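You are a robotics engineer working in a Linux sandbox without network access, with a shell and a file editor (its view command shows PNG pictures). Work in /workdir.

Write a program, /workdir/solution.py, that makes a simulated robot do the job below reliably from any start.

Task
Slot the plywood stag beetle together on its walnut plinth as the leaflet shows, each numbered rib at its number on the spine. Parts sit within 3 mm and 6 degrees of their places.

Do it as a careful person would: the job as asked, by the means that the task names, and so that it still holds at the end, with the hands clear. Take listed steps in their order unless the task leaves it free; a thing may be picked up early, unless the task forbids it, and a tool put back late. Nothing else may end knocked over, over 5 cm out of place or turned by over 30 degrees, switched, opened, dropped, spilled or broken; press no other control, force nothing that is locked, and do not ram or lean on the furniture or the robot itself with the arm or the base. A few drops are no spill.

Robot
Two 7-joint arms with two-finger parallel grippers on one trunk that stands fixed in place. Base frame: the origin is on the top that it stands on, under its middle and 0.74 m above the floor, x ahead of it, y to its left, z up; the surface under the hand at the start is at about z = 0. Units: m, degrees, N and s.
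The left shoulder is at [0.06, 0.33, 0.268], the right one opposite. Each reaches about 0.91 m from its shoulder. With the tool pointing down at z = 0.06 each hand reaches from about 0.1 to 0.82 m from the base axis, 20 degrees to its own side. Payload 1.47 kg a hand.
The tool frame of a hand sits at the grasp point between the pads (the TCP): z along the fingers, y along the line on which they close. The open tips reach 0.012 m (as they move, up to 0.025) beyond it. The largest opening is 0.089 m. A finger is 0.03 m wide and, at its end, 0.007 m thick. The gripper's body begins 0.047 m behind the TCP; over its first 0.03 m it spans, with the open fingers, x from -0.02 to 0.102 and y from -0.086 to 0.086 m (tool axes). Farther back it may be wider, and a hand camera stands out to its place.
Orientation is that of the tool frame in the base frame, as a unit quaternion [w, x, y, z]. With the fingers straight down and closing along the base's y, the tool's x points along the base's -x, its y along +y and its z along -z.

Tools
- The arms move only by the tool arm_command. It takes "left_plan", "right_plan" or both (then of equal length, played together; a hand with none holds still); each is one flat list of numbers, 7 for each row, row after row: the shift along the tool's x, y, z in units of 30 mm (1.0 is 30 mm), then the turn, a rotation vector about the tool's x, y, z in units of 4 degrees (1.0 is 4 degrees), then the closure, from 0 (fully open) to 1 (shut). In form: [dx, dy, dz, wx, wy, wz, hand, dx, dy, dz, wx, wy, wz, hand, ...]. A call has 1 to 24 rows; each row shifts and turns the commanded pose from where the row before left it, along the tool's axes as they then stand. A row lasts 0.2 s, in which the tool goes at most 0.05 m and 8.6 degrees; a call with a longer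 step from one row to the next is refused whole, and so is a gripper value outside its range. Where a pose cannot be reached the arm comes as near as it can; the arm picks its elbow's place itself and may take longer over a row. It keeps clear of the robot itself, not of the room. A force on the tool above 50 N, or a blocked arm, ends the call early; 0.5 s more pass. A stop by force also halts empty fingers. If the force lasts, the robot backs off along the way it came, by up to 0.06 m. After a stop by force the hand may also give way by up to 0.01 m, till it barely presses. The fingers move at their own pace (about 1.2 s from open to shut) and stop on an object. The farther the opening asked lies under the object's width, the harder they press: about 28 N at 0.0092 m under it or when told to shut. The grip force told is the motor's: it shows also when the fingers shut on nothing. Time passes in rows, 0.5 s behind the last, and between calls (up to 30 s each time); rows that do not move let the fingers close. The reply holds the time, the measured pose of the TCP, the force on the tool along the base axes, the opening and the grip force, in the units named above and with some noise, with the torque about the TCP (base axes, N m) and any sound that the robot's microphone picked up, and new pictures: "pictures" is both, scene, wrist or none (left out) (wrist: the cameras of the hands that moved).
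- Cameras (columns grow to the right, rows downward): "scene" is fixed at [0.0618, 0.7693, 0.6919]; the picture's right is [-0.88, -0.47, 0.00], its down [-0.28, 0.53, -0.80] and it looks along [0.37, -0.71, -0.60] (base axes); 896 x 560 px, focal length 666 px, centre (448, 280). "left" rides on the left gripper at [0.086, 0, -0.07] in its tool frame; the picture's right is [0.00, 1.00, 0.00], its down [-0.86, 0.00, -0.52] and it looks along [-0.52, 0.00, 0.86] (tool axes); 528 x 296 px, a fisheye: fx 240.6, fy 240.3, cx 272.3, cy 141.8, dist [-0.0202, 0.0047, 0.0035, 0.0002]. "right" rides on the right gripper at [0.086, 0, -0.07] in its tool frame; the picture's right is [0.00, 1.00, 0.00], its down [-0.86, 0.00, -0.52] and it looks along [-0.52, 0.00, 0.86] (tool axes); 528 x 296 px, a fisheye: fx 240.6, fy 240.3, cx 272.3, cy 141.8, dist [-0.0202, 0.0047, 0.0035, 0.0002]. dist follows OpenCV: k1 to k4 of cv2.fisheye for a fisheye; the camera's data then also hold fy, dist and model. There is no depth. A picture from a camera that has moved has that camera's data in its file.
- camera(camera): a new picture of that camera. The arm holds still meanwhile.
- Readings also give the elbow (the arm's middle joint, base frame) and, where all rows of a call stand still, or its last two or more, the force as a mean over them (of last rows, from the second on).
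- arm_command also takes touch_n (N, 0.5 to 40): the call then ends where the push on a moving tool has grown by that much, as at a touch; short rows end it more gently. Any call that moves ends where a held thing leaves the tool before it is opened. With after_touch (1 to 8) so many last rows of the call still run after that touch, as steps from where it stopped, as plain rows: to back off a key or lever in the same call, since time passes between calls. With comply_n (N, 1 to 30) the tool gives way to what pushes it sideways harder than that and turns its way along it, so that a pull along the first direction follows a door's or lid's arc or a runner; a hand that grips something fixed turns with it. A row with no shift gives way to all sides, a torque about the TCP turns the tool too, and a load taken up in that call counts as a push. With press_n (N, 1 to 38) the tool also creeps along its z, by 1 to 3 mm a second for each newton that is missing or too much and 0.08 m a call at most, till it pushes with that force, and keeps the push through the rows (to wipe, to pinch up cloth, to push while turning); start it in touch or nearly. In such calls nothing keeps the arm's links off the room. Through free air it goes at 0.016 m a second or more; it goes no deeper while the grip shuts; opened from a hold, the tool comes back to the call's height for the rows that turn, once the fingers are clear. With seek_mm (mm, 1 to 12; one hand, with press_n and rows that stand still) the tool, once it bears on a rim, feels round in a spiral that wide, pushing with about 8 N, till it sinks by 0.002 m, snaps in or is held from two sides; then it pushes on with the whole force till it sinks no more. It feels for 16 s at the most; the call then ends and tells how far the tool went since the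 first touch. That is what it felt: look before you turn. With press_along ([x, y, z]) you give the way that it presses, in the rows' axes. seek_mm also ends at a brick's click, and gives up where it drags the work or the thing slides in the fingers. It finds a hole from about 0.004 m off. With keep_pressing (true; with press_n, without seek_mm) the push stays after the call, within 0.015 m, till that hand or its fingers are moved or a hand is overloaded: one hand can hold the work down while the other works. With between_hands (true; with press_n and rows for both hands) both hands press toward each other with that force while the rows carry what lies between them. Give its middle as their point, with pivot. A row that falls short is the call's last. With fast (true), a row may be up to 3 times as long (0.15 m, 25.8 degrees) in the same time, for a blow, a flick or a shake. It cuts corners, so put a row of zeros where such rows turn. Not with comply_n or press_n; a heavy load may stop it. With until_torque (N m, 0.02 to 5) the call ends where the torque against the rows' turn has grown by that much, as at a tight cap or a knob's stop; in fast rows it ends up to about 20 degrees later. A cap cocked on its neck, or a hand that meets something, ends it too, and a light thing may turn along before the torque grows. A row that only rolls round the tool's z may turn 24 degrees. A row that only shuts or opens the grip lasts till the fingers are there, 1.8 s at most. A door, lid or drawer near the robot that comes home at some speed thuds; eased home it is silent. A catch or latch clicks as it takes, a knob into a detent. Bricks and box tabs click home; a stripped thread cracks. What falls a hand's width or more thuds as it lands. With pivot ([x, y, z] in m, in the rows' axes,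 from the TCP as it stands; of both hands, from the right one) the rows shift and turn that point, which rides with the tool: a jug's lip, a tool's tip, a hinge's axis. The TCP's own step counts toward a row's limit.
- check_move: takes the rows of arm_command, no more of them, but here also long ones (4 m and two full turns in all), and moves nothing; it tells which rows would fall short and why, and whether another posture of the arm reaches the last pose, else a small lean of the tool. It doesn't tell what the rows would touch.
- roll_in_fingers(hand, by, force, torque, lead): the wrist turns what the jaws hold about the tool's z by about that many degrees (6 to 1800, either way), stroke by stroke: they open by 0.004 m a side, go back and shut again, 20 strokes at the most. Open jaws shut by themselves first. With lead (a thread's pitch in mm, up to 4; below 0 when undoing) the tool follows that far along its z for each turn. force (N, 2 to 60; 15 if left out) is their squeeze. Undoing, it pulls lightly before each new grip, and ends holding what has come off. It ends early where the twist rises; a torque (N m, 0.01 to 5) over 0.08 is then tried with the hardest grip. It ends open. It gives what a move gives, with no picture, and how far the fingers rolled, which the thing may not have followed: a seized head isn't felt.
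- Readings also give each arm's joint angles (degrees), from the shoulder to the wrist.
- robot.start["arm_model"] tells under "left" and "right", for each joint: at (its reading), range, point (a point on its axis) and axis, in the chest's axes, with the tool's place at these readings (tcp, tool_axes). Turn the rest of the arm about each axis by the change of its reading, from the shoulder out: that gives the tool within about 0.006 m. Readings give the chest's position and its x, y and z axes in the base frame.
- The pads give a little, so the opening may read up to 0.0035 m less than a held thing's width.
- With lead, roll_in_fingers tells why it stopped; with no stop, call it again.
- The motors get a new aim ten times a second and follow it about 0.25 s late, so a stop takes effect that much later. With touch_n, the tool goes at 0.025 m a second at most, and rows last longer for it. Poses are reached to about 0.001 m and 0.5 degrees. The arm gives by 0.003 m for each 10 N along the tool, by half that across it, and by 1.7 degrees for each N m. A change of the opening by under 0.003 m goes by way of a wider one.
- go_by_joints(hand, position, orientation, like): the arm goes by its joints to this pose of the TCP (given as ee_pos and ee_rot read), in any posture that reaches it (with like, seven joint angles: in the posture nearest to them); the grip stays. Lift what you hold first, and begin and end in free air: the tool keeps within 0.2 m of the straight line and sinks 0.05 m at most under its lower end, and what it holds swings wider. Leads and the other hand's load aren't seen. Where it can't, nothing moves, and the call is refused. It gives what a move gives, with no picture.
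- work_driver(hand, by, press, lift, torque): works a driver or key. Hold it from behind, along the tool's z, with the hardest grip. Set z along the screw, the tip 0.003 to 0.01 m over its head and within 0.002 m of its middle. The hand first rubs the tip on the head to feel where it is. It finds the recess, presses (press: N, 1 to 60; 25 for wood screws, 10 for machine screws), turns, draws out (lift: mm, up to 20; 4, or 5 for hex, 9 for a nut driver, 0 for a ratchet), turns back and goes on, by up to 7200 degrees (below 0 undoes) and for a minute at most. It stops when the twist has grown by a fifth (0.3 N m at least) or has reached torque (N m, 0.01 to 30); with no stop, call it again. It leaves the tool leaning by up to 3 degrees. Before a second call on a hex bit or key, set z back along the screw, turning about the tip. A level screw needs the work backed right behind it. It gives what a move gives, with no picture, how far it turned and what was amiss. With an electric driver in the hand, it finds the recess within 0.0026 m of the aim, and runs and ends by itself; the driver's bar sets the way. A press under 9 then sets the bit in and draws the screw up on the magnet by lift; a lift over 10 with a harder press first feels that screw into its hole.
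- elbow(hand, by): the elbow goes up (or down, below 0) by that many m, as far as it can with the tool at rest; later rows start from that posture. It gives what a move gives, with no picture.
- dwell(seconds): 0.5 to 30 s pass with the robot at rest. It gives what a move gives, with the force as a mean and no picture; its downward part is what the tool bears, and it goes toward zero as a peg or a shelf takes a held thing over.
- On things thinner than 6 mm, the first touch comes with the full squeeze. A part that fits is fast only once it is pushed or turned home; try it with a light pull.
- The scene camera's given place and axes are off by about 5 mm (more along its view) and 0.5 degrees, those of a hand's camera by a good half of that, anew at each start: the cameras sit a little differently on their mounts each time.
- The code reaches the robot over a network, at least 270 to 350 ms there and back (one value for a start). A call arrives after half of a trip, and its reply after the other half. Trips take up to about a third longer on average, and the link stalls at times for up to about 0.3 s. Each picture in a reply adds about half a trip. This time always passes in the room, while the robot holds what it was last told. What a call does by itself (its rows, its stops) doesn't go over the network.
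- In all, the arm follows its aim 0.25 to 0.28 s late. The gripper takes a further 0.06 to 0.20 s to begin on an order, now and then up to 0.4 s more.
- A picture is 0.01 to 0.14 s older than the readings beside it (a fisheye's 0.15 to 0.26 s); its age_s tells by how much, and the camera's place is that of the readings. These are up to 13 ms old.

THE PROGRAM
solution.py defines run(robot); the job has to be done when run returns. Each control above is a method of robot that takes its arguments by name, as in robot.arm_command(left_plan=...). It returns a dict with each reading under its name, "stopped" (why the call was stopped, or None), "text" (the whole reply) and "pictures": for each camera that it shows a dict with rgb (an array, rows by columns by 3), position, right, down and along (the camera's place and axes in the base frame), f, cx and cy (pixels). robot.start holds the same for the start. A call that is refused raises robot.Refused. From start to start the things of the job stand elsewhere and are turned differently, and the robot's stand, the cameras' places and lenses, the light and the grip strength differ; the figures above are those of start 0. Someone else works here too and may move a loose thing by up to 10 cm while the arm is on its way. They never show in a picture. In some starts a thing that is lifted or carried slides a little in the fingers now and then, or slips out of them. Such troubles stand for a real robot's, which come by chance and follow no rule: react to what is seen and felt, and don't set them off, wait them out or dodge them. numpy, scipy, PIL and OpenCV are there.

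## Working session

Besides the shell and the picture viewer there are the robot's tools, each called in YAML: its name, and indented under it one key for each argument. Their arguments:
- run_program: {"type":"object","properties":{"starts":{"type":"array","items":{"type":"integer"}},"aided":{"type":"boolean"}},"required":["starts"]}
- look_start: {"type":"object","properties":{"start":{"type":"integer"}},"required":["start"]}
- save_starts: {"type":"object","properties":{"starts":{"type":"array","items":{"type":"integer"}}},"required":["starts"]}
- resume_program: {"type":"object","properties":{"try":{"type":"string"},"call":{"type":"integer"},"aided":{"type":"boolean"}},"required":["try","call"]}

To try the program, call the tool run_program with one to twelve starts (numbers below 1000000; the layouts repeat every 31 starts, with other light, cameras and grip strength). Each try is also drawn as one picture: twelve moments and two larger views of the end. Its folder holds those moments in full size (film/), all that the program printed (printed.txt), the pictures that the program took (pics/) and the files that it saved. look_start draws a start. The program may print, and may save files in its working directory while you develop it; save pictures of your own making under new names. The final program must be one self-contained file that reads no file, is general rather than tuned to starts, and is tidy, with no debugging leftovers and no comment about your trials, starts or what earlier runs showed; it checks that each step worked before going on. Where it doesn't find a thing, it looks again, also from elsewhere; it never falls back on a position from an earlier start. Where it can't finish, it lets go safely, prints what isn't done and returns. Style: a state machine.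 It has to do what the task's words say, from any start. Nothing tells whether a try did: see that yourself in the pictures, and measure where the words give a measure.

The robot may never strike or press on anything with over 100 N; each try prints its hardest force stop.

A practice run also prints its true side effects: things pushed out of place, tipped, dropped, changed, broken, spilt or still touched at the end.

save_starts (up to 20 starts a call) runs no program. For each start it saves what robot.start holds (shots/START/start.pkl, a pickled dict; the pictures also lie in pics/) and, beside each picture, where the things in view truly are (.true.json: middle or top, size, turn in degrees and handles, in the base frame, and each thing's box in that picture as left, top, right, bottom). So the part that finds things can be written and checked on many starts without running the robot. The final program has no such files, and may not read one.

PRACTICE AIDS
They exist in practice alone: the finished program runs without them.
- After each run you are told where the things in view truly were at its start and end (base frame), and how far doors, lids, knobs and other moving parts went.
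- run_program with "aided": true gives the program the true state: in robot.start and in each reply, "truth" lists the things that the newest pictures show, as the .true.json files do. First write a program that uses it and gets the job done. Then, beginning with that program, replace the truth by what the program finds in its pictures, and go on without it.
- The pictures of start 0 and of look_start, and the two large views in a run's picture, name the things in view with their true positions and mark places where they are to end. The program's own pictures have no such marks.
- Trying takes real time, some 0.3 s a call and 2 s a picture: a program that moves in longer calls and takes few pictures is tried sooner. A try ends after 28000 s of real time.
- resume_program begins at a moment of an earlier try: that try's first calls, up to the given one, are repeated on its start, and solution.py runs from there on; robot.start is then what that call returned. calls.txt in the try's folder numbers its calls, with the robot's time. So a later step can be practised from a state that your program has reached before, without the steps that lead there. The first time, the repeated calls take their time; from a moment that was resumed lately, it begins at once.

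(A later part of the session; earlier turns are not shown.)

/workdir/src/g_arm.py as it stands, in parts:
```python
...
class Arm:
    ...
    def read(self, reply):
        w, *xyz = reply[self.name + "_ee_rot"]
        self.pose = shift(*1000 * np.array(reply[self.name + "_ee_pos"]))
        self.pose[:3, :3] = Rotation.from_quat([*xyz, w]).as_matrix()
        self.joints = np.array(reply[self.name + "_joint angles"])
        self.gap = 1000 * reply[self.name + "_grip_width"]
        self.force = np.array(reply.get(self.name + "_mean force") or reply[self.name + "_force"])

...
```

```bash
cd /workdir; cat src/i_plan.py; cat src/j_job.py | head -c 15000
```

```text
# ---------------------------------------------------------------- choosing hands and grasps

LIFTS = (60, 0), (38, 4)   # how far over a part the hand pauses to look at it, and the cost of that
TILTS = (0, 0), (15, 7), (-15, 7)   # how far closing fingers may tilt a loose sheet, and the cost of that
DETOUR = 15   # the cost of a change of grasp


class Stance(namedtuple("Stance", "cost arm grasp pose tool gap joints back seat taker", defaults=[None] * 9)):
    """An arm at a part that has this pose: the hand's pose and opening, the posture, and the shift to draw back by.

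    When the arm gives the part up there, a seat takes it or the other arm in the taker's stance.
    """

    def plus(self, cost):
        return self._replace(cost=self.cost + cost)

    def __bool__(self):
        return bool(self.cost < np.inf)

    def __lt__(self, other):
        return self.cost < other.cost


NO_STANCE = Stance(np.inf)


def both_ways(grasps):
    """Each grasp with the camera on either side, the best first; better where the camera overlooks the part."""
    tools = [(grasp, grasp.tool @ turn(z=flip)) for grasp in grasps for flip in (0, 180)]
    return sorted((grasp._replace(tool=tool, cost=grasp.cost + 0.7 * (tool[0, 3] * tool[0, 0] > 10))
                   for grasp, tool in tools), key=lambda grasp: grasp.cost)


def opening(grasp, spare):
    return min(grasp.width + spare, 88)


def fit_together(giving, taking):
    """Whether two hands can have these grasps at once, and come and go along their fingers."""
    if giving.tool[:3, 2] @ taking.tool[:3, 2] > 0.55:
        return False
    points = apply(giving.tool, hand_points(opening(giving, 10)))
    points = np.vstack([points + distance * way for distance in (0, 15, 30)
                        for way in (taking.tool[:3, 2], -giving.tool[:3, 2])])
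    return hand_distance(taking.tool, opening(taking, 10), points) > 2.5


def meeting_poses(arm, giving, taking):
    """Poses of a part in the air, at which each of the two hands comes from about its own side."""
    backs = -giving.tool[:3, 2], -taking.tool[:3, 2]
    up = unit(backs[0] + backs[1]) if backs[0] @ backs[1] > -0.9999 else giving.tool[:3, 0]
    left = unit(backs[0] - backs[1]) * arm.side
    level = np.eye(4)
    level[:3, :3] = np.cross(left, up), left, up
    return [shift(340, 0, 260) @ turn(z=yaw) @ turn(x=roll) @ turn(y=pitch) @ level
            for yaw in (0, 30, -30) for roll in (0, 25, -25) for pitch in (0, -35)]


class Planner:
    """Finds stances. An "onward" function tells the best way for an arm to be rid of a part in a grasp."""

    def __init__(self, kit, arms):
        self.kit, self.arms = kit, arms
        self.failures = []   # stances that did not work

    def doubt(self, arm, tool):
        return sum(6 for failed in self.failures if failed.arm is arm and max(separation(failed.tool, tool)) < 8)

    def tightness(self, part, tool, gap):
        """The cost of the hand's nearness to other things. A part that is held already may make do with less room."""
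        clearance = hand_clearance(tool, gap, self.kit.resting(part))
        return 4 / max(clearance, 0.3) if clearance > (-1.5 if part.held else 0.5) else np.inf

    def stance(self, arm, part, grasp, pose, spares, lift, tilt=0):
        """The best way for an arm to have this grasp on a part at this pose, or at one that looks the same.

        spares are the amounts by which the hand may be opened wider there, the most welcome first.
        """
        best, askew = NO_STANCE, shift(z=14) @ turn(x=tilt) @ shift(z=-14)
        for twin in (pose @ symmetry for symmetry in part.turns):
            tool, cost, gap = twin @ grasp.tool @ askew, np.inf, 0
            for rank, wider in enumerate(opening(grasp, spare) for spare in spares):
                if tool[2, 2] < 0.1 and rank + 0.6 < min(cost, best.cost):
                    cost, gap = min((cost, gap), (rank + self.tightness(part, tool, wider) + self.doubt(arm, tool), wider))
            if cost < best.cost:
                back = shift(*lift * way_out(tool))
                joints, awkward = arm.posture(tool, back)
                best = min(best, Stance(cost + awkward, arm, grasp, twin, tool, gap, joints, back))
        return best

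    def pick(self, part, pose, onward, tilts=TILTS[:1]):
        """The best stance in which to take a part from this pose, the cost of going on included."""
        best = NO_STANCE
        for (tilt, risk), (lift, haste), grasp, arm in itertools.product(tilts, LIFTS, both_ways(part.grasps), self.arms):
            cost = risk + haste + grasp.cost
            if cost + 2 < best.cost and (grasp.width == 6 or not tilt):
                stance = self.stance(arm, part, grasp, pose, (20, 14) if tilt else (14, 10, 6), lift, tilt).plus(cost)
                if stance < best:
                    best = min(best, stance.plus(onward(arm, part, grasp).cost))
        return best

    def to_seat(self, seats, arm, part, grasp):
        """Into the best of these seats, each given with the cost of getting from there to the goal."""
        best = NO_STANCE
        for cost, seat in seats:
            if cost < best.cost and way_out(seat.pose @ grasp.tool)[2] > 0.9:
                stance = self.stance(arm, part, grasp, seat.pose, (7, 5), seat.stroke + 15)
                best = min(best, stance.plus(cost)._replace(seat=seat))
        return best

    def to_other_hand(self, takings, arm, part, giving):
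        """To the other arm, in the best of its grasps, each given with the cost of going on from it."""
        best = NO_STANCE
        for (cost, taking), symmetry in itertools.product(takings[arm.other], part.turns):
            twin = taking._replace(tool=symmetry @ taking.tool)
            if cost + 5 < best.cost and fit_together(giving, twin):
                for pose in meeting_poses(arm, giving, twin):
                    giver, taker = self.in_the_air(arm, giving, pose), self.in_the_air(arm.other, twin, pose)
                    if giver and taker:
                        best = min(best, giver.plus(taker.cost + cost)._replace(taker=taker))
        return best

    def in_the_air(self, arm, grasp, pose):
        tool = pose @ grasp.tool
        back = shift(*-90 * tool[:3, 2])
        joints, awkward = arm.posture(tool, back)
        return Stance(awkward + self.doubt(arm, tool), arm, grasp, pose, tool, opening(grasp, 10), joints, back)

    def stands(self, part, earlier):
        """The vacant stands, each with the cost of getting from it to the goal once the earlier parts are in."""
        vacant, onward = [seat for seat in part.stands if self.kit.vacant(part, seat)], partial(self.to_seat, [(0, part.goal)])
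        with self.kit.imagining(earlier):
            costs = [DETOUR + self.pick(part, seat.pose, onward).cost for seat in vacant]
        return sorted(zip(costs, vacant), key=lambda stand: stand[0])

    def onwards(self, part, earlier):
        """Ever more roundabout onward functions. With earlier parts still to be placed, none leads to the goal."""
        seats = [] if earlier else [(0, part.goal)]
        yield partial(self.to_seat, seats)
        seats = seats + self.stands(part, earlier)
        yield partial(self.to_seat, seats)
        takings = {arm: sorted(((DETOUR + grasp.cost + self.to_seat(seats, arm, part, grasp).cost, grasp)
                                for grasp in both_ways(part.grasps)), key=lambda taking: taking[0])
                   for arm in self.arms}
        yield partial(self.to_other_hand, takings)
        if part.root is part:
            yield partial(self.to_seat, [(3 * DETOUR, bed) for bed in part.beds if self.kit.vacant(part, bed)])

    def first_good(self, part, earlier, plan):
        """The best of what plan makes of the onward functions, trying no more of them than is worth while."""
        best = NO_STANCE
        for number, onward in enumerate(self.onwards(part, earlier), 1):
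            best = min(best, plan(onward))
            if best.cost < 8 + number * DETOUR:
                break
        return best

    def take(self, part, earlier):
        return self.first_good(part, earlier, partial(self.pick, part, part.pose, tilts=TILTS[:1] if part.parent else TILTS))

    def give(self, part, grasp, earlier):
        return self.first_good(part, earlier, lambda onward: onward(part.parent, part, grasp))

    def draw_out(self, part):
        """The stance of a shut hand on a loose part that cannot be taken, with a seat to which it can draw the part."""
        ways = [shift(*distance * about_z(azimuth)[:, 0]) for distance in (20, 45, 80) for azimuth in range(0, 360, 30)]
        ends = sorted(self.pick(part, way @ part.pose, lambda *_: Stance(np.linalg.norm(way[:3, 3]) / 30))._replace(back=way)
                      for way in ways if self.kit.slides(part, way))
        starts = sorted(self.stance(arm, part, press, part.pose, (0,), 38).plus(press.cost)
                        for press in both_ways(presses(part)) for arm in self.arms)
        for way, start in itertools.product([end.back for end in ends if end], filter(None, starts)):
            path = np.linspace(start.tool, way @ start.tool, 6)
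            if all(self.tightness(part, tool, 0) < 3 for tool in path) and start.arm.leeway(start.tool, way, start.joints) > 0:
                return start._replace(seat=self.kit.seat_at(way @ part.pose))
        return NO_STANCE

    def shut_in(self, part, count):
        """Whether a part could hardly be moved any more once so many of the earlier parts are in their places."""
        earlier = self.kit.earlier(part)
        with self.kit.imagining(earlier[:count]):
            stance = self.take(part, earlier[count:])
            return not stance or hand_clearance(stance.tool, stance.gap, earlier[:count]) < 1.5

    def to_table(self, part, grasp):
        """Onto a free spot of the table."""
        spots = [shift(x, y) for x in (250, 350, 450) for y in range(-500, 501, 100)]
        seats = [(0, self.kit.seat_at(spot)) for spot in spots if self.kit.room_for(part, spot)]
        return self.to_seat(seats, part.parent, part, grasp)

    def within_reach(self, part):
        """Whether a hand can get at a part's goal when its turn comes."""
        with self.kit.imagining(self.kit.earlier(part)):
            return any(self.to_seat([(0, part.goal)], arm, part, grasp)
                       for grasp in both_ways(part.grasps) for arm in self.arms)

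    def plinth_shift(self):
        """A small shift of the plinth along itself, if some goal is within reach only that way."""
        plinth, before = self.kit.plinth, self.kit.plinth.local
        ways = [distance * before[:2, 0] for distance in (0, 43, -43)]
        for way in ways:
            plinth.local = shift(*way) @ before
            fine = all(map(self.within_reach, self.kit.todo()[1:]))
            plinth.local = before
            if fine and (not way.any() or self.kit.room_for(plinth, shift(*way) @ before)):
                return way
        return ways[0]


# ---------------------------------------------------------------- the job

PATIENCE = 9   # troubles put up with on the way from one seated part to the next


class Job:
    """The state machine: each state does one step, checks it, and returns the next state.

    survey > choose > approach > grip > carry > (hand_over > carry) > align > insert > (draw_plinth) > release >
    verify > choose ... > review > finish. For a part that is hemmed in, draw_out takes the place of grip. A Trouble
    leads through recover to survey, choose or carry, or at last to give_up.
    """

    def __init__(self, robot):
        self.kit = Kit()
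        self.arms = left, right = Arm(robot, self.kit, "left"), Arm(robot, self.kit, "right")
        left.other, right.other = right, left
        self.scout, self.planner = Scout(self.kit, self.arms), Planner(self.kit, self.arms)
        self.early = []   # parts to be set aside before the model shuts them in
        self.part = self.stance = self.grasp = None
        self.surveyed, self.troubles = False, Counter()

    def run(self):
        state = self.survey
        while state:
            try:
                state = state()
            except Trouble as trouble:
                state = self.recover(trouble)

    @property
    def stage(self):
        return len(self.kit.todo())

    @property
    def holding(self):
        return self.part is not None and self.part.held

    def resume(self):
        return self.carry if self.holding else self.choose

    def recover(self, trouble):
        print("Trouble:", trouble)
        if isinstance(trouble, Lost) and trouble.thing in self.kit.parts:
            trouble.thing.lose()
        elif self.stance and not isinstance(trouble, Lost):
            self.planner.failures += [self.stance] * (3 if isinstance(trouble, NoWay) else 1)
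        self.surveyed &= not isinstance(trouble, Surprise)
        self.stance = None
        self.troubles[self.stage] += 1
        if self.troubles[self.stage] > PATIENCE:
            return self.give_up
        return self.resume if self.surveyed else self.survey

    # ---- fetching a part

    def survey(self):
        self.scout.survey()
        self.surveyed = True
        self.early = [part for count, part in enumerate(self.kit.todo())
                      if count and not part.held and self.planner.shut_in(part, count)]
        return self.resume

    def choose(self):
        if not self.kit.todo():
            return self.review
        due = self.kit.todo()[0]
        for self.part in (*self.early, due, *self.kit.around(due)):
            self.stance = self.planner.take(self.part, self.kit.earlier(self.part))
            can_wait = self.part in self.early and self.part is not due and self.stance.cost > 2.5 * DETOUR
            if self.stance and (not can_wait or self.planner.shut_in(self.part, 1)):
                return self.approach
        self.part, self.stance = due, NO_STANCE if due.parent or due in self.kit.eyes else self.planner.draw_out(due)
        if self.stance:
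            return self.approach
        raise Lost(due, "is out of reach") if due.parent is None else Surprise(f"the {due.name} is out of reach")

    def approach(self):
        part, stance = self.part, self.stance
        part.attach(part.parent, stance.pose)
        stance.arm.set_gap(stance.gap)
        stance.arm.hover(stance)
        views = [stance.arm.picture()]
        self.scout.confirm(views, part.root)
        if part.parent and self.scout.fit(views, part, IN_SLOT, (3, 2)).denies(part, 0.35):
            raise Lost(part)
        if max(separation(part.pose, stance.pose)) > 5:
            return self.choose
        return self.draw_out if stance.seat else self.grip

    def draw_out(self):
        """Draws a part that is hemmed in aside under a finger tip."""
        stance, arm = self.stance, self.stance.arm
        way = stance.seat.pose @ inverse(stance.pose)
        arm.move((shift(z=-4) @ self.part.pose @ stance.grasp.tool, 3), touch_n=3)
        arm.move((way @ arm.aim, 3.5), touch_n=20, press_n=5, press_along=(-arm.aim[2, :3]).tolist())
        arm.aim = arm.pose
        arm.move((stance.back @ arm.aim, 6))
        self.part.local = way @ self.part.local
        raise Lost(self.part, "had to be drawn out")

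    def grip(self):
        arm = self.stance.arm
        goal = self.part.goal
        half_in = self.part.parent is goal.base and separation(self.part.local, goal.place)[0] < goal.snug + 3
        self.part.leave_trail()
        self.close_on_part(self.stance)
        if half_in:
            self.stance = self.stance._replace(seat=goal)
            return self.insert
        arm.move((shift(z=14) @ arm.aim, 4), (self.stance.back @ arm.aim, 15))
        return self.carry

    def close_on_part(self, stance):
        arm, part, grasp = stance.arm, self.part, stance.grasp
        tool = part.pose @ inverse(stance.pose) @ stance.tool
        legs = [(shift(*share * stance.back[:3, 3]) @ tool, pace) for share, pace in ((0.7, 10), (0.15, 5), (0, 2.5))]
        arrived = arm.move(*legs, touch_n=4)
        if arrived:
            arm.set_gap(0)
        if not arrived or not -3.5 < arm.gap - grasp.width < 2.5:
            missing = arm.gap < 2.5 and not part.held
            arm.set_gap(stance.gap)
            arm.move((stance.back @ tool, 8))
            if missing:
                self.planner.failures.append(stance)
                part.haunts = [seat for seat in part.haunts if seat.base is not part.parent]
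                raise Lost(part, "was not between the fingers")
            raise Trouble(f"the {part.name} was not gripped")
        along, _, deep = (inverse(arm.pose) @ tool)[:3, 3]
        part.parent, part.local, self.grasp = arm, shift(along, 0, deep) @ inverse(grasp.tool), grasp

    # ---- putting it in

    def carry(self):
        self.stance = self.planner.give(self.part, self.grasp, self.kit.earlier(self.part))
        if not self.stance:
            raise Trouble(f"the {self.part.name} cannot be put anywhere")
        if self.stance.taker:
            return self.hand_over
        self.stance.arm.hover(self.stance)
        return self.align

    def has_slid(self, views):
        """Finds the part in the fingers. Tells whether the grasp has changed so much that a new plan is due."""
        self.scout.find_in_fingers(views, self.part, 0.1 if self.troubles[self.stage] else 0.35)
        tool = inverse(self.part.local)
        slid = max(separation(tool, self.grasp.tool)) > 3.5
        if slid:
            self.grasp = self.grasp._replace(tool=tool)
        return slid

    def hand_over(self):
        giver, taker = self.stance, self.stance.taker
        giver.arm.go(giver.tool, giver.joints)
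        if self.has_slid(self.scout.watch(giver, self.part) + [giver.arm.picture()]):
            return self.carry
        taker.arm.set_gap(taker.gap)
        taker.arm.hover(taker, priority=False)
        self.close_on_part(taker)
        giver.arm.set_gap(giver.gap)
        giver.arm.move((giver.back @ giver.arm.aim, 6))
        return self.carry

    def align(self):
        stance, base = self.stance, self.stance.seat.base
        views = self.scout.watch(stance, self.part) + [stance.arm.picture()]
        self.scout.confirm(views, base.root)
        if base.parent:
            self.scout.fit(views, base, IN_MODEL, (3, 2))
        return self.carry if self.has_slid(views) else self.insert

    def insert(self):
        part, arm, seat = self.part, self.stance.arm, self.stance.seat
        twins = (seat.pose @ symmetry for symmetry in part.turns)
        tool = min(twins, key=lambda twin: separation(twin, self.stance.pose)[1]) @ inverse(part.local)
        part.haunts = [seat, *part.haunts[:1]]
        over = shift(z=min(seat.stroke + 3, (arm.aim - tool)[2, 3])) @ tool
        if not (arm.move((over, 3), touch_n=3) and arm.lower(tool, seat)):
            arm.move((shift(z=seat.stroke + 15) @ arm.aim, 4))
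            raise Trouble(f"the {part.name} does not go in")
        return self.draw_plinth if seat is self.kit.arches[1].goal else self.release

    def draw_plinth(self):
        """Where the robot's own body bars a later goal, draws the plinth away a little by its middle arch."""
        arm, way = self.stance.arm, self.planner.plinth_shift()
        if way.any():
            start = arm.aim
            arm.other.make_way(arm.balls(arm.joints))
            arm.move((shift(*way) @ start, 2), touch_n=20)
            self.kit.plinth.local = shift(*(arm.pose - start)[:2, 3]) @ self.kit.plinth.local
        return self.release

    def release(self):
        arm = self.stance.arm
        self.part.sit(self.stance.seat)
        arm.let_go(self.stance.gap)
        if self.part in self.early:
            self.early.remove(self.part)
        return self.verify

    def verify(self):
        views = [arm.picture() for arm in self.arms]
        self.scout.confirm(views, self.part.root)
        if not self.scout.sits_well(views, self.part):
            raise Lost(self.part, "does not sit well")
        return self.choose

    # ---- ending

    def review(self):
        views = self.scout.circle_plinth(70)
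        self.scout.confirm(views, self.kit.plinth)
        for part in self.kit.parts:
            if part is not self.kit.neck:   # the head hides it, and holds it down
                part.done = self.scout.sits_well(views, part)
        return self.finish

    def give_up(self):
        """Sets down what a hand still holds, on a free spot if the hand can get to one."""
        with suppress(Trouble):
            if self.holding:
                arm, stance = self.part.parent, self.planner.to_table(self.part, self.grasp)
                with suppress(NoWay):
                    if stance:
                        arm.hover(stance)
                arm.move((shift(z=-arm.aim[2, 3]) @ arm.aim, 3), touch_n=2)
                self.part.attach(None, self.part.pose)
                arm.let_go(opening(self.grasp, 10))
        return self.finish

    def finish(self):
        for arm in self.arms:
            with suppress(Trouble):
                arm.go(arm.parking(45, 300))
        left = ", ".join(part.name for part in self.kit.todo())
        print(f"Not done: {left}" if left else "The beetle is complete.")


def run(robot):
    Job(robot).run()
```

```bash
cd /workdir; cat src/g_arm.py; cat src/h_scout.py | head -c 13000
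```

```text
# ---------------------------------------------------------------- the arms

ARMS_APART = 30
# to be tried in turn: the height to which the hand rises, the number of tucked postures on its way, their tightness
ROUTES = ([(height, 0, 0) for height in (0, 150, 190, 240, 290)]
          + [(height, count, tight) for height in (190, 290, 0) for count in (1, 2) for tight in (0, 1)])
GIVE = 0.15   # mm by which a hand yields sideways to a newton


class Trouble(Exception):
    """A step did not work out."""


class NoWay(Trouble):
    """An arm cannot get where it is wanted."""


class Surprise(Trouble):
    """The table is not as it was believed to be."""


class Lost(Surprise):
    """A thing is not where it was believed to be."""

    def __init__(self, thing, how="is not where it was"):
        super().__init__(f"the {thing.name} {how}")
        self.thing = thing


def viewpoint(target, distance, azimuth, elevation):
    """The tool pose from which the camera sees the target along this direction, clear of the fingers."""
    camera = turn(z=azimuth) @ turn(y=elevation - 67) @ DOWN @ CAMERA_MOUNT
    camera[:3, 3] = apply(shift(*target) @ turn(z=azimuth) @ turn(y=elevation), (-distance, 0, 0))
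    return camera @ inverse(CAMERA_MOUNT)


def tucked(joints, tight):
    """A posture like this one, with the hand upright and high, in the middle of the reach or nearer."""
    shoulder, elbow, bend = (-40, 135, 85) if tight else (-15, 125, 70)
    wrist = (math.copysign(165, joints[4]), -bend) if abs(joints[4]) > 115 else (0, bend)
    return np.array([np.clip(joints[0] + joints[2], -100, 100), shoulder, 0, elbow, *wrist, joints[6]])


def direct(swing):
    """Whether the TCP keeps near enough to the straight line for the robot to take this very swing."""
    track = swing[:, -1, :3]
    stray = np.linalg.norm(track - np.linspace(track[0], track[-1], len(track)), axis=1).max()
    return stray < 170 and track[:, 2].min() > min(track[0, 2], track[-1, 2]) - 40


class Camera:
    """Where a hand camera sits on its hand."""

    def __init__(self, arm):
        self.parent, self.local, self.middle = arm, CAMERA_MOUNT, np.zeros(3)


class Arm:
    known = True

    def __init__(self, robot, kit, name):
        self.robot, self.kit, self.name = robot, kit, name
        self.side = 1 if name == "left" else -1
        self.linkage, self.camera, self.other = Linkage(self.side), Camera(self), None
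        self.read(robot.start)
        self.aim, self.closure, self.stopped = self.pose, 0.0, None
        self.refusals = []   # pairs of postures between which the robot would not go

    def read(self, reply):
        w, *xyz = reply[self.name + "_ee_rot"]
        self.pose = shift(*1000 * np.array(reply[self.name + "_ee_pos"]))
        self.pose[:3, :3] = Rotation.from_quat([*xyz, w]).as_matrix()
        self.joints = np.array(reply[self.name + "_joint angles"])
        self.gap = 1000 * reply[self.name + "_grip_width"]
        self.force = np.array(reply.get(self.name + "_mean force") or reply[self.name + "_force"])

    def call(self, control, **arguments):
        reply = getattr(self.robot, control)(**arguments)
        self.read(reply)
        self.other.read(reply)
        self.stopped = reply["stopped"]
        if self.stopped:
            self.aim = self.pose
        for arm in (self, self.other):
            if self.kit.on(arm) and arm.gap < 2.5:
                self.aim = self.pose
                raise Lost(self.kit.on(arm)[0], "has left the fingers")
        return reply

    # ---- moves by rows

    def follow(self, poses, **options):
        """One row to each pose. Returns the last reply."""
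        for first in range(0, len(poses), 24):
            plan = []
            for pose in poses[first:first + 24]:
                step = inverse(self.aim) @ pose
                plan += [*step[:3, 3] / 30, *rotation_vector(step) / 4, self.closure]
                self.aim = pose
            reply = self.call("arm_command", **{self.name + "_plan": [float(v) for v in plan]}, **options)
            if self.stopped or separation(self.aim, self.pose)[0] > 8:
                self.aim = self.pose
                break
        return reply

    def move(self, *legs, **options):
        """Straight legs, each (pose, mm a row). Returns whether the hand got to their end."""
        poses = [self.aim]
        for target, pace in legs:
            start = poses[-1]
            distance, angle = separation(start, target)
            rows = max(1, math.ceil(distance / pace), math.ceil(angle / 7))
            way, twist = target[:3, 3] - start[:3, 3], rotation_vector(inverse(start) @ target)
            poses += [shift(*way * k / rows) @ start @ turn(*twist * k / rows) for k in range(1, rows + 1)]
        self.follow(poses[1:], **options)
        return not self.stopped and separation(poses[-1], self.pose)[0] < 8

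    def set_gap(self, gap):
        closure = float(np.interp(gap, (0, 5.9, 18.1, 44.1, 61.9, 88.9), (1, 0.93, 0.8, 0.5, 0.3, 0)))
        if closure != self.closure:
            self.closure = closure
            self.follow([self.aim])

    def let_go(self, gap):
        self.set_gap(gap)
        self.move((shift(z=24) @ self.aim, 6), (shift(z=50) @ self.aim, 15))

    def lower(self, target, seat):
        """Feels its way down to a pose, trying harder and a little aside wherever the held part is held up.

        A part that has got into the snug end of its seat is never drawn back, for that would lift the model.
        Returns whether it has got that far.
        """
        centre, depth, stuck = np.zeros(2), min(seat.stroke, (self.pose - target)[2, 3]), 0
        while stuck < 18:
            snug = depth < seat.snug
            spread = (0.12 if snug else 0.25) * math.sqrt(max(stuck - 1, 0))
            twisted = target @ turn(*spread * sin(100 * stuck) * target[2, :3])
            tried = shift(*centre + spread * about_z(137.5 * stuck)[:2, 0]) @ twisted
            if stuck:
                self.move((shift(z=(self.pose - target)[2, 3] if snug else depth + 2.5) @ tried, 1.5))
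            self.move((shift(z=-0.7) @ tried, min(3.5, seat.force) / 3), touch_n=min(3.5 + stuck, seat.force))
            *offset, height = (self.pose - target)[:3, 3]
            if height < min(1.1 + 0.3 * stuck, 2.4):
                return True
            stuck += 1
            if height < depth - 1.5:
                centre, depth, stuck = offset + GIVE * self.force[:2], height, 0
        return depth < seat.snug

    def picture(self):
        picture = self.follow([self.aim], pictures="wrist")["pictures"][self.name]
        axes = np.array([picture["right"], picture["down"], picture["along"]]).T
        self.pose = self.pose.copy()
        self.pose[:3, :3] = Rotation.from_matrix(axes @ CAMERA_MOUNT[:3, :3].T).as_matrix()
        return View(self, picture, [(arm.pose, arm.gap) for arm in (self, self.other)])

    # ---- free moves

    def balls(self, joints):
        """Balls that cover the arm and what it holds; the last one marks the TCP."""
        hand = HAND_BALLS + [(0, side * (self.gap / 2 + out), z, radius)
                             for side in (1, -1) for out, z, radius in ((4, 8, 19), (20, -38, 28))]
        for part in self.kit.on(self):
            hand += [(*point, 4) for point in apply(part.local, part.points[::12])]
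        return self.linkage.balls(joints, hand + [(0, 0, 0, 0)])

    def self_room(self, balls):
        """The least distance of forearm and hand from the robot's fixed parts and the wall."""
        outer = balls[BEYOND_ELBOW]
        return min((FARTHEST - outer[..., 0] - outer[..., 3]).min(), ball_gap(outer, self.linkage.fixtures))

    @staticmethod
    def room(balls, things):
        """The least distance of forearm and hand from the table and the things."""
        outer = balls[BEYOND_ELBOW]
        return (distance_to(things, outer[..., :3]) - outer[..., 3]).min()

    def posture(self, tool, retreat=np.eye(4)):
        """The posture for a pose that allows a shift from there, and how awkward it is (or None and infinity)."""
        for joints, cost in self.linkage.ranked(tool):
            leeway = self.leeway(tool, retreat, joints)
            if leeway > 0:
                return joints, cost + max(22 - leeway, 0) / 8
        return None, np.inf

    def leeway(self, tool, way, joints):
        """The room that the arm has to spare as it shifts the hand from a pose that it has in this posture."""
        postures = self.linkage.track(tool, way @ tool, joints)
        if postures is None:
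            return 0
        balls = self.linkage.balls(postures, HAND_BALLS)
        return min(self.self_room(balls), self.room(balls, self.kit.scenery())) - 3

    def swing(self, start, end):
        """The balls swept between two postures, and the stops on the way.

        These keep the TCP near straight lines and lead a laden hand around the straight wrist.
        """
        postures = np.linspace(start, end, 3 + int(np.abs(start - end).max() / 3))
        swept, middle = self.balls(postures), (start + end) / 2
        bends = np.linalg.norm(wrist_bend(postures), axis=1)
        if self.kit.on(self) and bends.min() < min(24, bends[0], bends[-1]):
            middle = postures[bends.argmin()]
            middle[4:6] += (50 - bends.min()) * unit(wrist_bend(middle[None])[0])
        elif direct(swept):
            return swept, [end]
        swings, stops = zip(self.swing(start, middle), self.swing(middle, end))
        return np.vstack(swings), sum(stops, [])

    def brushes(self, start, end):
        """Whether the hand or what it holds would close in on anything along a straight move."""
        things, gaps = self.kit.resting(), []
        for tool in np.linspace(start, end, 10):
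            held = [distance_to(things, apply(tool @ part.local, part.points)).min() for part in self.kit.on(self)]
            gaps.append([hand_clearance(tool, self.gap, things), *held])
        return (np.min(gaps, axis=0) < np.minimum(gaps[0], 5) - 1).any()

    def climb(self, pose, joints, height):
        """A pose lifted toward a height, slanting away from the robot if need be, and the postures on the way."""
        rise, things = max(height - pose[2, 3], 0), self.kit.resting()
        for slant, veer in ((0, 0), *itertools.product((0.5, 1), (0, 50, -50))):
            top = shift(*slant * rise * about_z(veer)[:2, :2] @ outward(pose), rise) @ pose
            postures = self.linkage.track(pose, top, joints)
            if postures is not None and not (slant and self.brushes(pose, top)):
                balls = self.balls(postures)
                if (self.self_room(balls) > min(self.self_room(balls[:1]) - 2, 5)
                        and self.room(balls, things) > min(self.room(balls[:1], things) - 5, 8)):
                    return top, postures
        return self.climb(pose, joints, height - 30)

    def routes(self, target, joints):
        """Clear ways: up to a pose, swings through postures, down from a pose. With the balls swept."""
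        for height, detours, tight in ROUTES:
            (start, up), (end, down) = self.climb(self.aim, self.joints, height), self.climb(target, joints, height)
            between = ([], [(up[-1] + down[-1]) / 2], [up[-1], down[-1]])[detours]
            postures = [up[-1], *(tucked(posture, tight) for posture in between), down[-1]]
            swings, stops = zip(*map(self.swing, postures, postures[1:]))
            swung = np.vstack(swings)
            if (self.room(swung, self.kit.resting()) > 8
                    and self.self_room(swung) > min(self.self_room(swung[[0, -1]]) - 2, -3)):
                yield (start, end), sum(stops, []), np.vstack([self.balls(up), swung, self.balls(down)])

    def gap_to(self, swept, joints=None):
        """The distance of this arm's moving links from the balls that the other arm sweeps."""
        return ball_gap(swept, self.balls(self.joints if joints is None else joints)[BEYOND_SHOULDER])

    def go(self, target, joints=None, priority=True):
        """Takes the hand to a pose around all that is known.

        With priority the other arm gives way; where this one hems it in, this one draws back first.
        """
        joints = self.posture(target)[0] if joints is None else joints
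        if joints is None:
            raise NoWay(f"the {self.name} arm cannot reach there")
        for _ in range(3):
            apart, wanted = min(ARMS_APART, self.other.gap_to(self.balls(self.joints)) - 5), []
            for ends, stops, swept in self.routes(target, joints):
                if self.other.gap_to(swept) > apart and self.travel(ends, stops, target):
                    return
                wanted.append(swept)
            if not (priority and wanted):
                break
            if not self.other.make_way(wanted[0]) and not self.make_way(self.other.balls(self.other.joints)):
                break
        raise NoWay(f"the {self.name} arm finds no clear way")

    def travel(self, ends, stops, target):
        """Follows a route. Returns False where the robot will not."""
        if separation(self.aim, ends[0])[0] > 1 and not self.move((ends[0], 30)):
            return False
        for pose, joints in zip([*map(self.linkage.tool, stops[:-1]), ends[1]], stops):
            if not self.go_by_joints(pose, joints):
                return False
        if separation(self.aim, target)[0] < 1 or self.move((target, 8), touch_n=6):
            return True
        stopped = self.stopped
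        self.move((ends[1], 15))
        if stopped:
            raise Surprise(f"the {self.name} hand met something")
        return False

    def go_by_joints(self, pose, joints):
        """One swing. Returns False where the robot will not, or would not before."""
        if any(np.abs(refused - (self.joints, joints)).max() < 4 for refused in self.refusals):
            return False
        x, y, z, w = Rotation.from_matrix(pose[:3, :3]).as_quat().tolist()
        try:
            self.call("go_by_joints", hand=self.name, position=(pose[:3, 3] / 1000).tolist(),
                      orientation=[w, x, y, z], like=joints.tolist())
        except self.robot.Refused:
            self.refusals.append(np.array([self.joints, joints]))
            return False
        if self.stopped:
            raise Surprise(f"the {self.name} arm was stopped: {self.stopped}")
        self.aim = pose
        return True

    def hover(self, stance, priority=True):
        """Goes to where a stance is drawn back to."""
        pose = stance.back @ stance.tool
        self.go(pose, self.linkage.track(stance.tool, pose, stance.joints)[-1], priority)

    def parking(self, azimuth, radius):
        return shift(*self.linkage.shoulder[:2], 330) @ turn(z=azimuth * self.side) @ shift(radius) @ turn(x=180)

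    def make_way(self, swept):
        """Parks the arm toward its own side, clear of what the other arm sweeps. Returns whether it could."""
        parks = []
        for azimuth, radius in ((45, 280), (75, 280), (75, 380), (100, 400), (20, 400)):
            pose = self.parking(azimuth, radius)
            joints = next(self.linkage.ranked(pose))[0]
            parks.append((min(self.gap_to(swept, joints), 3 * ARMS_APART), pose, joints))
        try:
            self.go(*max(parks, key=lambda park: park[0])[1:], priority=False)
        except NoWay:
            return False
        return True

    def look(self, target, sights, keep_clear=None):
        """A picture of a point along the best feasible sight, each (cost, distance, azimuth, elevation).

        With keep_clear, the balls of the other arm at its work, that arm stays where it is.
        """
        options = []
        for cost, *sight in sorted(sights):
            if len(options) > 2 and cost > options[2][0]:
                break
            pose = viewpoint(target, *sight)
            joints, awkward = self.posture(pose)
            if joints is None or self.room(self.balls(joints), self.kit.resting()) < 15:
                continue
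            if keep_clear is None or self.gap_to(keep_clear, joints) > ARMS_APART + 5:
                options.append((cost + awkward / 2 + np.abs(joints - self.joints).max() / 100, pose, joints))
                options.sort(key=lambda option: option[0])
        for _, pose, joints in options[:6]:
            try:
                self.go(pose, joints, priority=keep_clear is None)
                return self.picture()
            except NoWay:
                continue
        raise NoWay(f"the {self.name} arm cannot look there")


# ---------------------------------------------------------------- looking around

ROUGHLY = (5, 5, 2, 0, 0, 3)   # uncertainties: mm along and degrees about a thing's axes
SLID = (3, 3, 0, 0, 0, 1)
RESTING = (5, 5, 0, 0, 0, 10)
MOUNTED = (3.5, 3, 3.5, 0.3, 0.3, 0.3)
IN_SLOT = (0.5, 0.3, 0.2, 2, 0.3, 0.3)
AS_GRIPPED = (0.4, 0.2, 0.4, 0.3, 0.7, 0.3)
IN_FINGERS = (2, 0.2, 2, 0.5, 3, 0.5)
SLIPPED = (2.5, 0.2, 2.5, 0.5, 5, 0.5)
IN_MODEL = (0.6, 0.6, 0.3, 0.8, 0.4, 0.3)
ANYHOW = (1.5, 1.5, 3, 2, 2, 2)
ASKEW = (2, 2, 3, 5, 5, 3)
# where the left hand looks for an overview, as x, y, azimuth, elevation; the right hand mirrors it
LOOKOUTS = (230, 110, 140, 85), (490, 170, 180, 98), (530, 440, 180, 98), (300, 520, 180, 98), (130, 600, 250, 90)


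def sights(distances, azimuths, elevations, slack=(0, 20, -20, 40, -40)):
    """Ways of looking, (cost, distance, azimuth, elevation); earlier distances and elevations are preferred."""
    return [(near + low + abs(off) / 25, distance, azimuth + off, elevation)
            for near, distance in enumerate(distances) for low, elevation in enumerate(elevations)
            for azimuth in azimuths for off in slack]


class Scout:
    """Finds the things on the table."""

    def __init__(self, kit, arms):
        self.kit, self.arms = kit, arms
        self.views, self.rounds, self.calibrated = [], 0, False

    def survey(self):
        self.overview()
        self.find_furniture()
        if not self.calibrated:
            self.calibrate(self.views + self.circle_plinth(12))
            self.calibrated = True
        for part in reversed(self.kit.parts):
            if part.local is None and not any(self.find_seated(part, seat) for seat in part.haunts):
                self.find_loose(part)

    def fit(self, views, thing, uncertainty, reaches=(6, 2)):
        """Fits a thing, with what it carries, from where it is believed to be."""
        return Fit(views, self.kit.things(), self.kit.stack(thing), {thing: uncertainty}).run(reaches)

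    def confirm(self, views, thing):
        """Makes sure that a thing on the table has stayed where it was, and refines its pose."""
        fit = self.fit(views, thing, SLID)
        if fit.denies(thing, 0.62):
            fit.undo()
            raise Lost(thing)

    def find_in_fingers(self, views, part, trust):
        """Fits a held part anew, where the views speak for that by more than the trust in its believed pose."""
        believed, middle = part.local, shift(*apply(part.local, part.middle))
        unmoved = self.fit(views, part, AS_GRIPPED, (2,))
        unmoved.undo()
        best = self.fit(views, part, IN_FINGERS, (6, 3, 2))
        if best.denies(part, 0.8) and not part.glossy:
            slides = [shift(*-drop * part.parent.pose[2, :3] * (1, 0, 1)) @ middle @ turn(y=angle) @ inverse(middle) @ believed
                      for drop in (2, 7, 12, 17) for angle in (0, 8, -8, 17, -17)]
            self.settle(views, part, slides, SLIPPED)
            slid = self.fit(views, part, IN_FINGERS, (2, 2))
            best = slid if slid.beats(best, 0.4) else best
        best.place(best.value)
        if not best.beats(unmoved, trust):
            part.local = believed

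    def sits_well(self, views, part):
        """Whether a part shows just where its seat should hold it."""
        believed = part.pose @ shift(*part.middle)
        fit = Fit(views, self.kit.things(), [part], {part: ANYHOW}).run((8, 3, 2))
        distance, angle = separation(believed, part.pose @ shift(*part.middle))
        fit.undo()
        if fit.denies(part, 0.4):
            raise Lost(part)
        return distance < 2.7 and angle < 5.5

    def watch(self, stance, part):
        """The other hand's picture, if it can take one, of a held part and of the place where it is to go."""
        arm = stance.arm
        keep_clear = arm.balls([arm.joints, stance.joints])
        target = (apply(stance.pose, part.middle) + part.centre) / 2
        azimuths = heading(stance.pose) + np.array([90, -90])
        try:
            return [arm.other.look(target, sights((190, 240, 300), azimuths, (25, 38, 50), range(-60, 61, 15)), keep_clear)]
        except NoWay:
            return []

    def overview(self):
        """New pictures of the whole table, from other places than the last time."""
        nearer, aside = 40 - 40 * cos(137 * self.rounds), 70 * sin(137 * self.rounds)
        self.views, self.rounds = [], self.rounds + 1
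        for arm, (x, y, azimuth, elevation) in itertools.product(self.arms, LOOKOUTS):
            with suppress(NoWay):
                self.views.append(arm.look((x - nearer, y * arm.side + aside, 0),
                                           sights([430], [azimuth * arm.side], [elevation, elevation - 10])))
        if len(self.views) < len(LOOKOUTS):
            raise Trouble("the table cannot be overlooked")

    def arms_for(self, target):
        """The arms, the one first for which the target lies better."""
        return sorted(self.arms, key=lambda arm: abs(math.dist(target[:2], arm.linkage.shoulder[:2]) - 380))

    def settle(self, views, thing, poses, uncertainty, reaches=(6, 2)):
        """Fits a thing, with what it carries, from each pose on its carrier. Leaves it at the best fit."""
        fits = []
        for pose in poses:
            thing.local = pose
            fits.append(self.fit(views, thing, uncertainty, reaches))
        best = max(fits, key=Fit.evidence)
        best.place(best.value)
        return best

    def find_slab(self, slab, kind):
        """Finds a rack or the plinth in the overview."""
        if slab.known:
            with suppress(Lost):
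                return self.confirm(self.views, slab)
        before, fits = slab.local, []
        for pose in Chart(self.views, []).rectangles(kind, slab, 2):
            view = min(self.views, key=lambda view: view.off_centre(pose[:3, 3]))
            fits.append(self.settle([view], slab, [pose @ turn(z=angle) for angle in (0, 90, 180, 270)], ROUGHLY))
        best = max(fits, key=Fit.support, default=None)
        if best is None or best.support() < 0.65:
            slab.local = before
            raise Trouble(f"the {slab.name} is not to be seen")
        best.place(best.value)
        slab.local[2, 3] = 0

    def find_furniture(self):
        kit = self.kit
        for slab, kind in ((kit.plinth, is_walnut), (kit.racks[0], is_ply), (kit.racks[1], is_ply)):
            self.find_slab(slab, kind)
        self.calibrate(self.views)
        if not kit.leaflet.known:
            feet = Chart(self.views, kit.things()).leaflet_foot()
            if not feet or self.settle(self.views, kit.leaflet, feet, (6, 15, 0, 0, 0, 2), (14, 4, 2)).support() < 0.35:
                kit.leaflet.local = None
                raise Trouble("the leaflet is not to be seen")
            kit.extinguisher.local = shift(y=kit.leaflet.pose[1, 3])

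    def calibrate(self, views):
        """Fits where the cameras sit on the hands together with the plinth and the racks."""
        slabs = [self.kit.plinth, *self.kit.racks]
        free = {**dict.fromkeys(slabs, SLID), **{arm.camera: MOUNTED for arm in self.arms if not self.calibrated}}
        return Fit(views, self.kit.things(), slabs, free).run((8, 3, 2))

    @staticmethod
    def circle(arm, centre):
        """Close pictures of a point from as many of three sides as the arm gets to."""
        views, bearing = [], math.degrees(math.atan2(*(centre - arm.linkage.shoulder)[1::-1]))
        for side, elevations in ((100, (55, 65)), (180, (85, 95)), (-100, (55, 65))):
            with suppress(NoWay):
                views.append(arm.look(centre, sights((220, 270), [bearing + side], elevations)))
        return views

    def circle_plinth(self, height):
        return [view for arm in self.arms[::-1] for view in self.circle(arm, apply(self.kit.plinth.pose, (0, 0, height)))]

    def close_views(self, centre):
        """Pictures of a point from close by, eked out with the overview where too few can be had."""
        views = []
        for arm in self.arms_for(centre):
            views += self.circle(arm, centre) if len(views) < 3 else []
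        return views + sorted(self.views, key=lambda view: view.off_centre(centre))[:max(3 - len(views), 0)]

    def find_seated(self, part, seat):
        """Looks for a part in a seat, where it may also sit askew or too high."""
        views = self.close_views(apply(seat.pose, part.middle))
        part.sit(seat)
        with suppress(Lost):
            enough = 0.5 if seat is part.goal else 0.67
            if self.sits_well(views, part) and self.fit(views, part, IN_SLOT, (3, 2)).support(part) > enough:
                return True
        raised = [shift(z=share * seat.stroke) @ seat.place for share in (0, 0.25, 0.5, 0.75, 1)]
        part.done = False
        if self.settle(views, part, raised, ASKEW, (8, 3, 2)).support(part) < 0.6:
            part.local = None
        return part.known

    def recognise(self, views, part, spot):
        """The pose in which the views show a loose part near a spot, if they do."""
        things, part.parent = self.kit.things(), None
        if part.glossy:
            near = np.linalg.norm(GRID - spot[:2], axis=-1) < 50
            poses = [shift(*place) @ rest for surface in LEVELS
                     for place in Chart(views, things, surface).spots(part, near, 1) for rest in part.rests]
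            found = poses and self.settle(views, part, poses, RESTING, (7, 3, 2)).support() > 0.3
            found = found and self.settle(views, part, [part.either_way_up(views)], RESTING, (3, 2)).support() > 0.45
        else:
            askew = self.settle(views, part, Hunt(views, things, part, spot).poses(), ASKEW, (4, 2, 2))
            pose, square = part.pose, self.settle(views, part, [levelled(part)], RESTING, (3, 2))
            best = askew if askew.beats(square, 0.15 if part.distance(pose, part.pose) > 2.5 else 0.6) else square
            best.place(best.value)
            found = best.evidence() > 45
        pose, part.local = part.local, None
        return pose if found else None

    def likely_spots(self, part):
        """Spots along a part's last way, and those where the overview shows patches of its colour."""
        likelihood = (np.abs(GRID - (285, self.kit.leaflet.pose[1, 3])) < (355, 620)).all(-1)
        if part.trail:
            start, end = part.trail[0], part.trail[-1]
            way = np.linspace(start, end, 1 + math.ceil((math.dist(start, end) - 30) / 130))
            likelihood = likelihood * (1 + 2 * np.exp(-(np.linalg.norm(GRID[..., None, :] - way, axis=-1).min(-1) / 150) ** 2))
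            yield from np.insert(way, 2, 16, axis=1)
        for surface in LEVELS if part.trail else [TABLE]:
            yield from Chart(self.views, self.kit.things(), surface).spots(part, likelihood, 4 if surface == TABLE else 2)

    def find_loose(self, part):
        """Looks closely at the likely spots, and once more where the part turns up far aside."""
        for spot in self.likely_spots(part):
            pose = self.recognise(self.close_views(spot), part, spot)
            if pose is not None and math.dist(spot, apply(pose, part.middle)) > 40:
                spot = apply(pose, part.middle)
                pose = self.recognise(self.close_views(spot), part, spot)
            if pose is not None:
                return part.found_loose(pose)
        raise Trouble(f"the {part.name} is not to be seen")
```

```bash
cd /workdir; cat src/*.py > /tmp/final.py; python -m pyflakes /tmp/final.py 2>&1 | head; python - <<'E'
import ast,re,collections
src=open('/tmp/final.py').read()
t=ast.parse(src)
names=collections.Counter(re.findall(r'[A-Za-z_]\w*',src))
for n in ast.walk(t):
    if isinstance(n,(ast.FunctionDef,ast.ClassDef)) and names[n.name]<2: print('unused',n.name)
    if isinstance(n,ast.Name) and isinstance(n.ctx,ast.Store) and names[n.id]<2: print('unused var',n.id,n.lineno)
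    if isinstance(n,ast.Attribute) and isinstance(n.ctx,ast.Store) and names[n.attr]<2: print('unused attr',n.attr,n.lineno)
    if isinstance(n,ast.FunctionDef):
        body=ast.get_source_segment(src,n)
        c=collections.Counter(re.findall(r'[A-Za-z_]\w*',body))
        for a in n.args.args:
            if c[a.arg]<2 and a.arg!='self': print('unused arg',n.name,a.arg)
        for m in ast.walk(n):
            if isinstance(m,ast.Name) and isinstance(m.ctx,ast.Store) and c[m.id]<2 and m.id!='_': print('unused local',n.name,m.id)
print(max(map(len,src.splitlines())), [i+1 for i,l in enumerate(src.splitlines()) if len(l)>125])
E
grep -n "print(\|open(" /tmp/final.py
```

```text
python3.13: No module named pyflakes
unused arg is_wood light
unused arg is_red light
unused arg is_red yellow
unused arg is_black yellow
unused __bool__
unused __lt__
127 [515, 1657, 1803, 1948, 1990]
2068:        print("Trouble:", trouble)
2262:        print(f"Not done: {left}" if left else "The beetle is complete.")
```

```bash
cd /workdir; for i in $(seq 1 56); do pgrep -f dev/sim.py >/dev/null || break; sleep 10; done; tail -n +10 /tmp/sims_out.txt; tail -3 /tmp/sa.txt /tmp/sb.txt
```

```text
tail: option used in invalid context -- 3
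```

```bash
cd /workdir; for i in $(seq 1 56); do pgrep -f "dev/sim.py 10" >/dev/null || break; sleep 10; done; cat /tmp/sims_out.txt | tail -n +9; grep start /tmp/sa.txt | tail -n 1;  grep start /tmp/sb.txt | tail -n 1
```

```text
17;Trouble: the right arm finds no clear way; stand title plate right rack of the spine [62. 55.];OK; sim 1021 s, 129 swings, cpu 66;

1000; stand right eye right rack of the spine [50. 5.];OK; sim 991 s, 121 swings, cpu 107;
1010;Trouble: the right arm finds no clear way; stand title plate right rack of the spine [ -3. 100.];OK; sim 1024 s, 124 swings, cpu 42;
1022; handover left eye right 18;OK; sim 941 s, 111 swings, cpu 132;
1024; hard right eye left 5 [ -26. 28. 16. 140. 17. 100. -169.];OK; sim 990 s, 116 swings, cpu 33;
1030; handover right eye left 17;Trouble: the title plate is out of reach;Not done: title plate, feeler; sim 1533 s, 287 swings, cpu 374;
1062; hard rib 1 left 4 [ -8. -3. -9. 154. 18. 87. -170.];OK; sim 966 s, 124 swings, cpu 23;
1007;Trouble: the right arm finds no clear way; stand title plate right rack of the spine [ -3. 100.];OK; sim 997 s, 131 swings, cpu 45;
1013; hard left eye right 2 [ 63. 49. -2. 96. -34. 120. 160.];OK; sim 980 s, 120 swings, cpu 26;
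1015; handover right eye left 16;OK; sim 1013 s, 123 swings, cpu 119;
1037; hard rib 1 left 4 [ 78. -2. 8. 154. -18. 87. 170.];OK; sim 1035 s, 135 swings, cpu 17;
1041; hard rib 1 left 3 [ 77. -11. 7. 164. -22. 85. 167.];OK; sim 1035 s, 142 swings, cpu 18;
1043; hard neck left 7 [ 92. -38. -2. 173. -25. 68. -34.]; hard head left 9 [ 19. -64. 35. 175. 28. 82. -24.]; handover right eye right 20;OK; sim 1073 s, 132 swings, cpu 130;
1057; stand left eye right rack of the spine [50. 5.]; handover right eye left 16;OK; sim 1025 s, 129 swings, cpu 154;
1063; stand left eye right rack of the spine [ 75. -58.]; handover left eye right 16;OK; sim 1030 s, 131 swings, cpu 129;
1069; stand title plate left rack of the ribs [ -63. -102.];OK; sim 1006 s, 120 swings, cpu 18;
start 1068
start 1069
```

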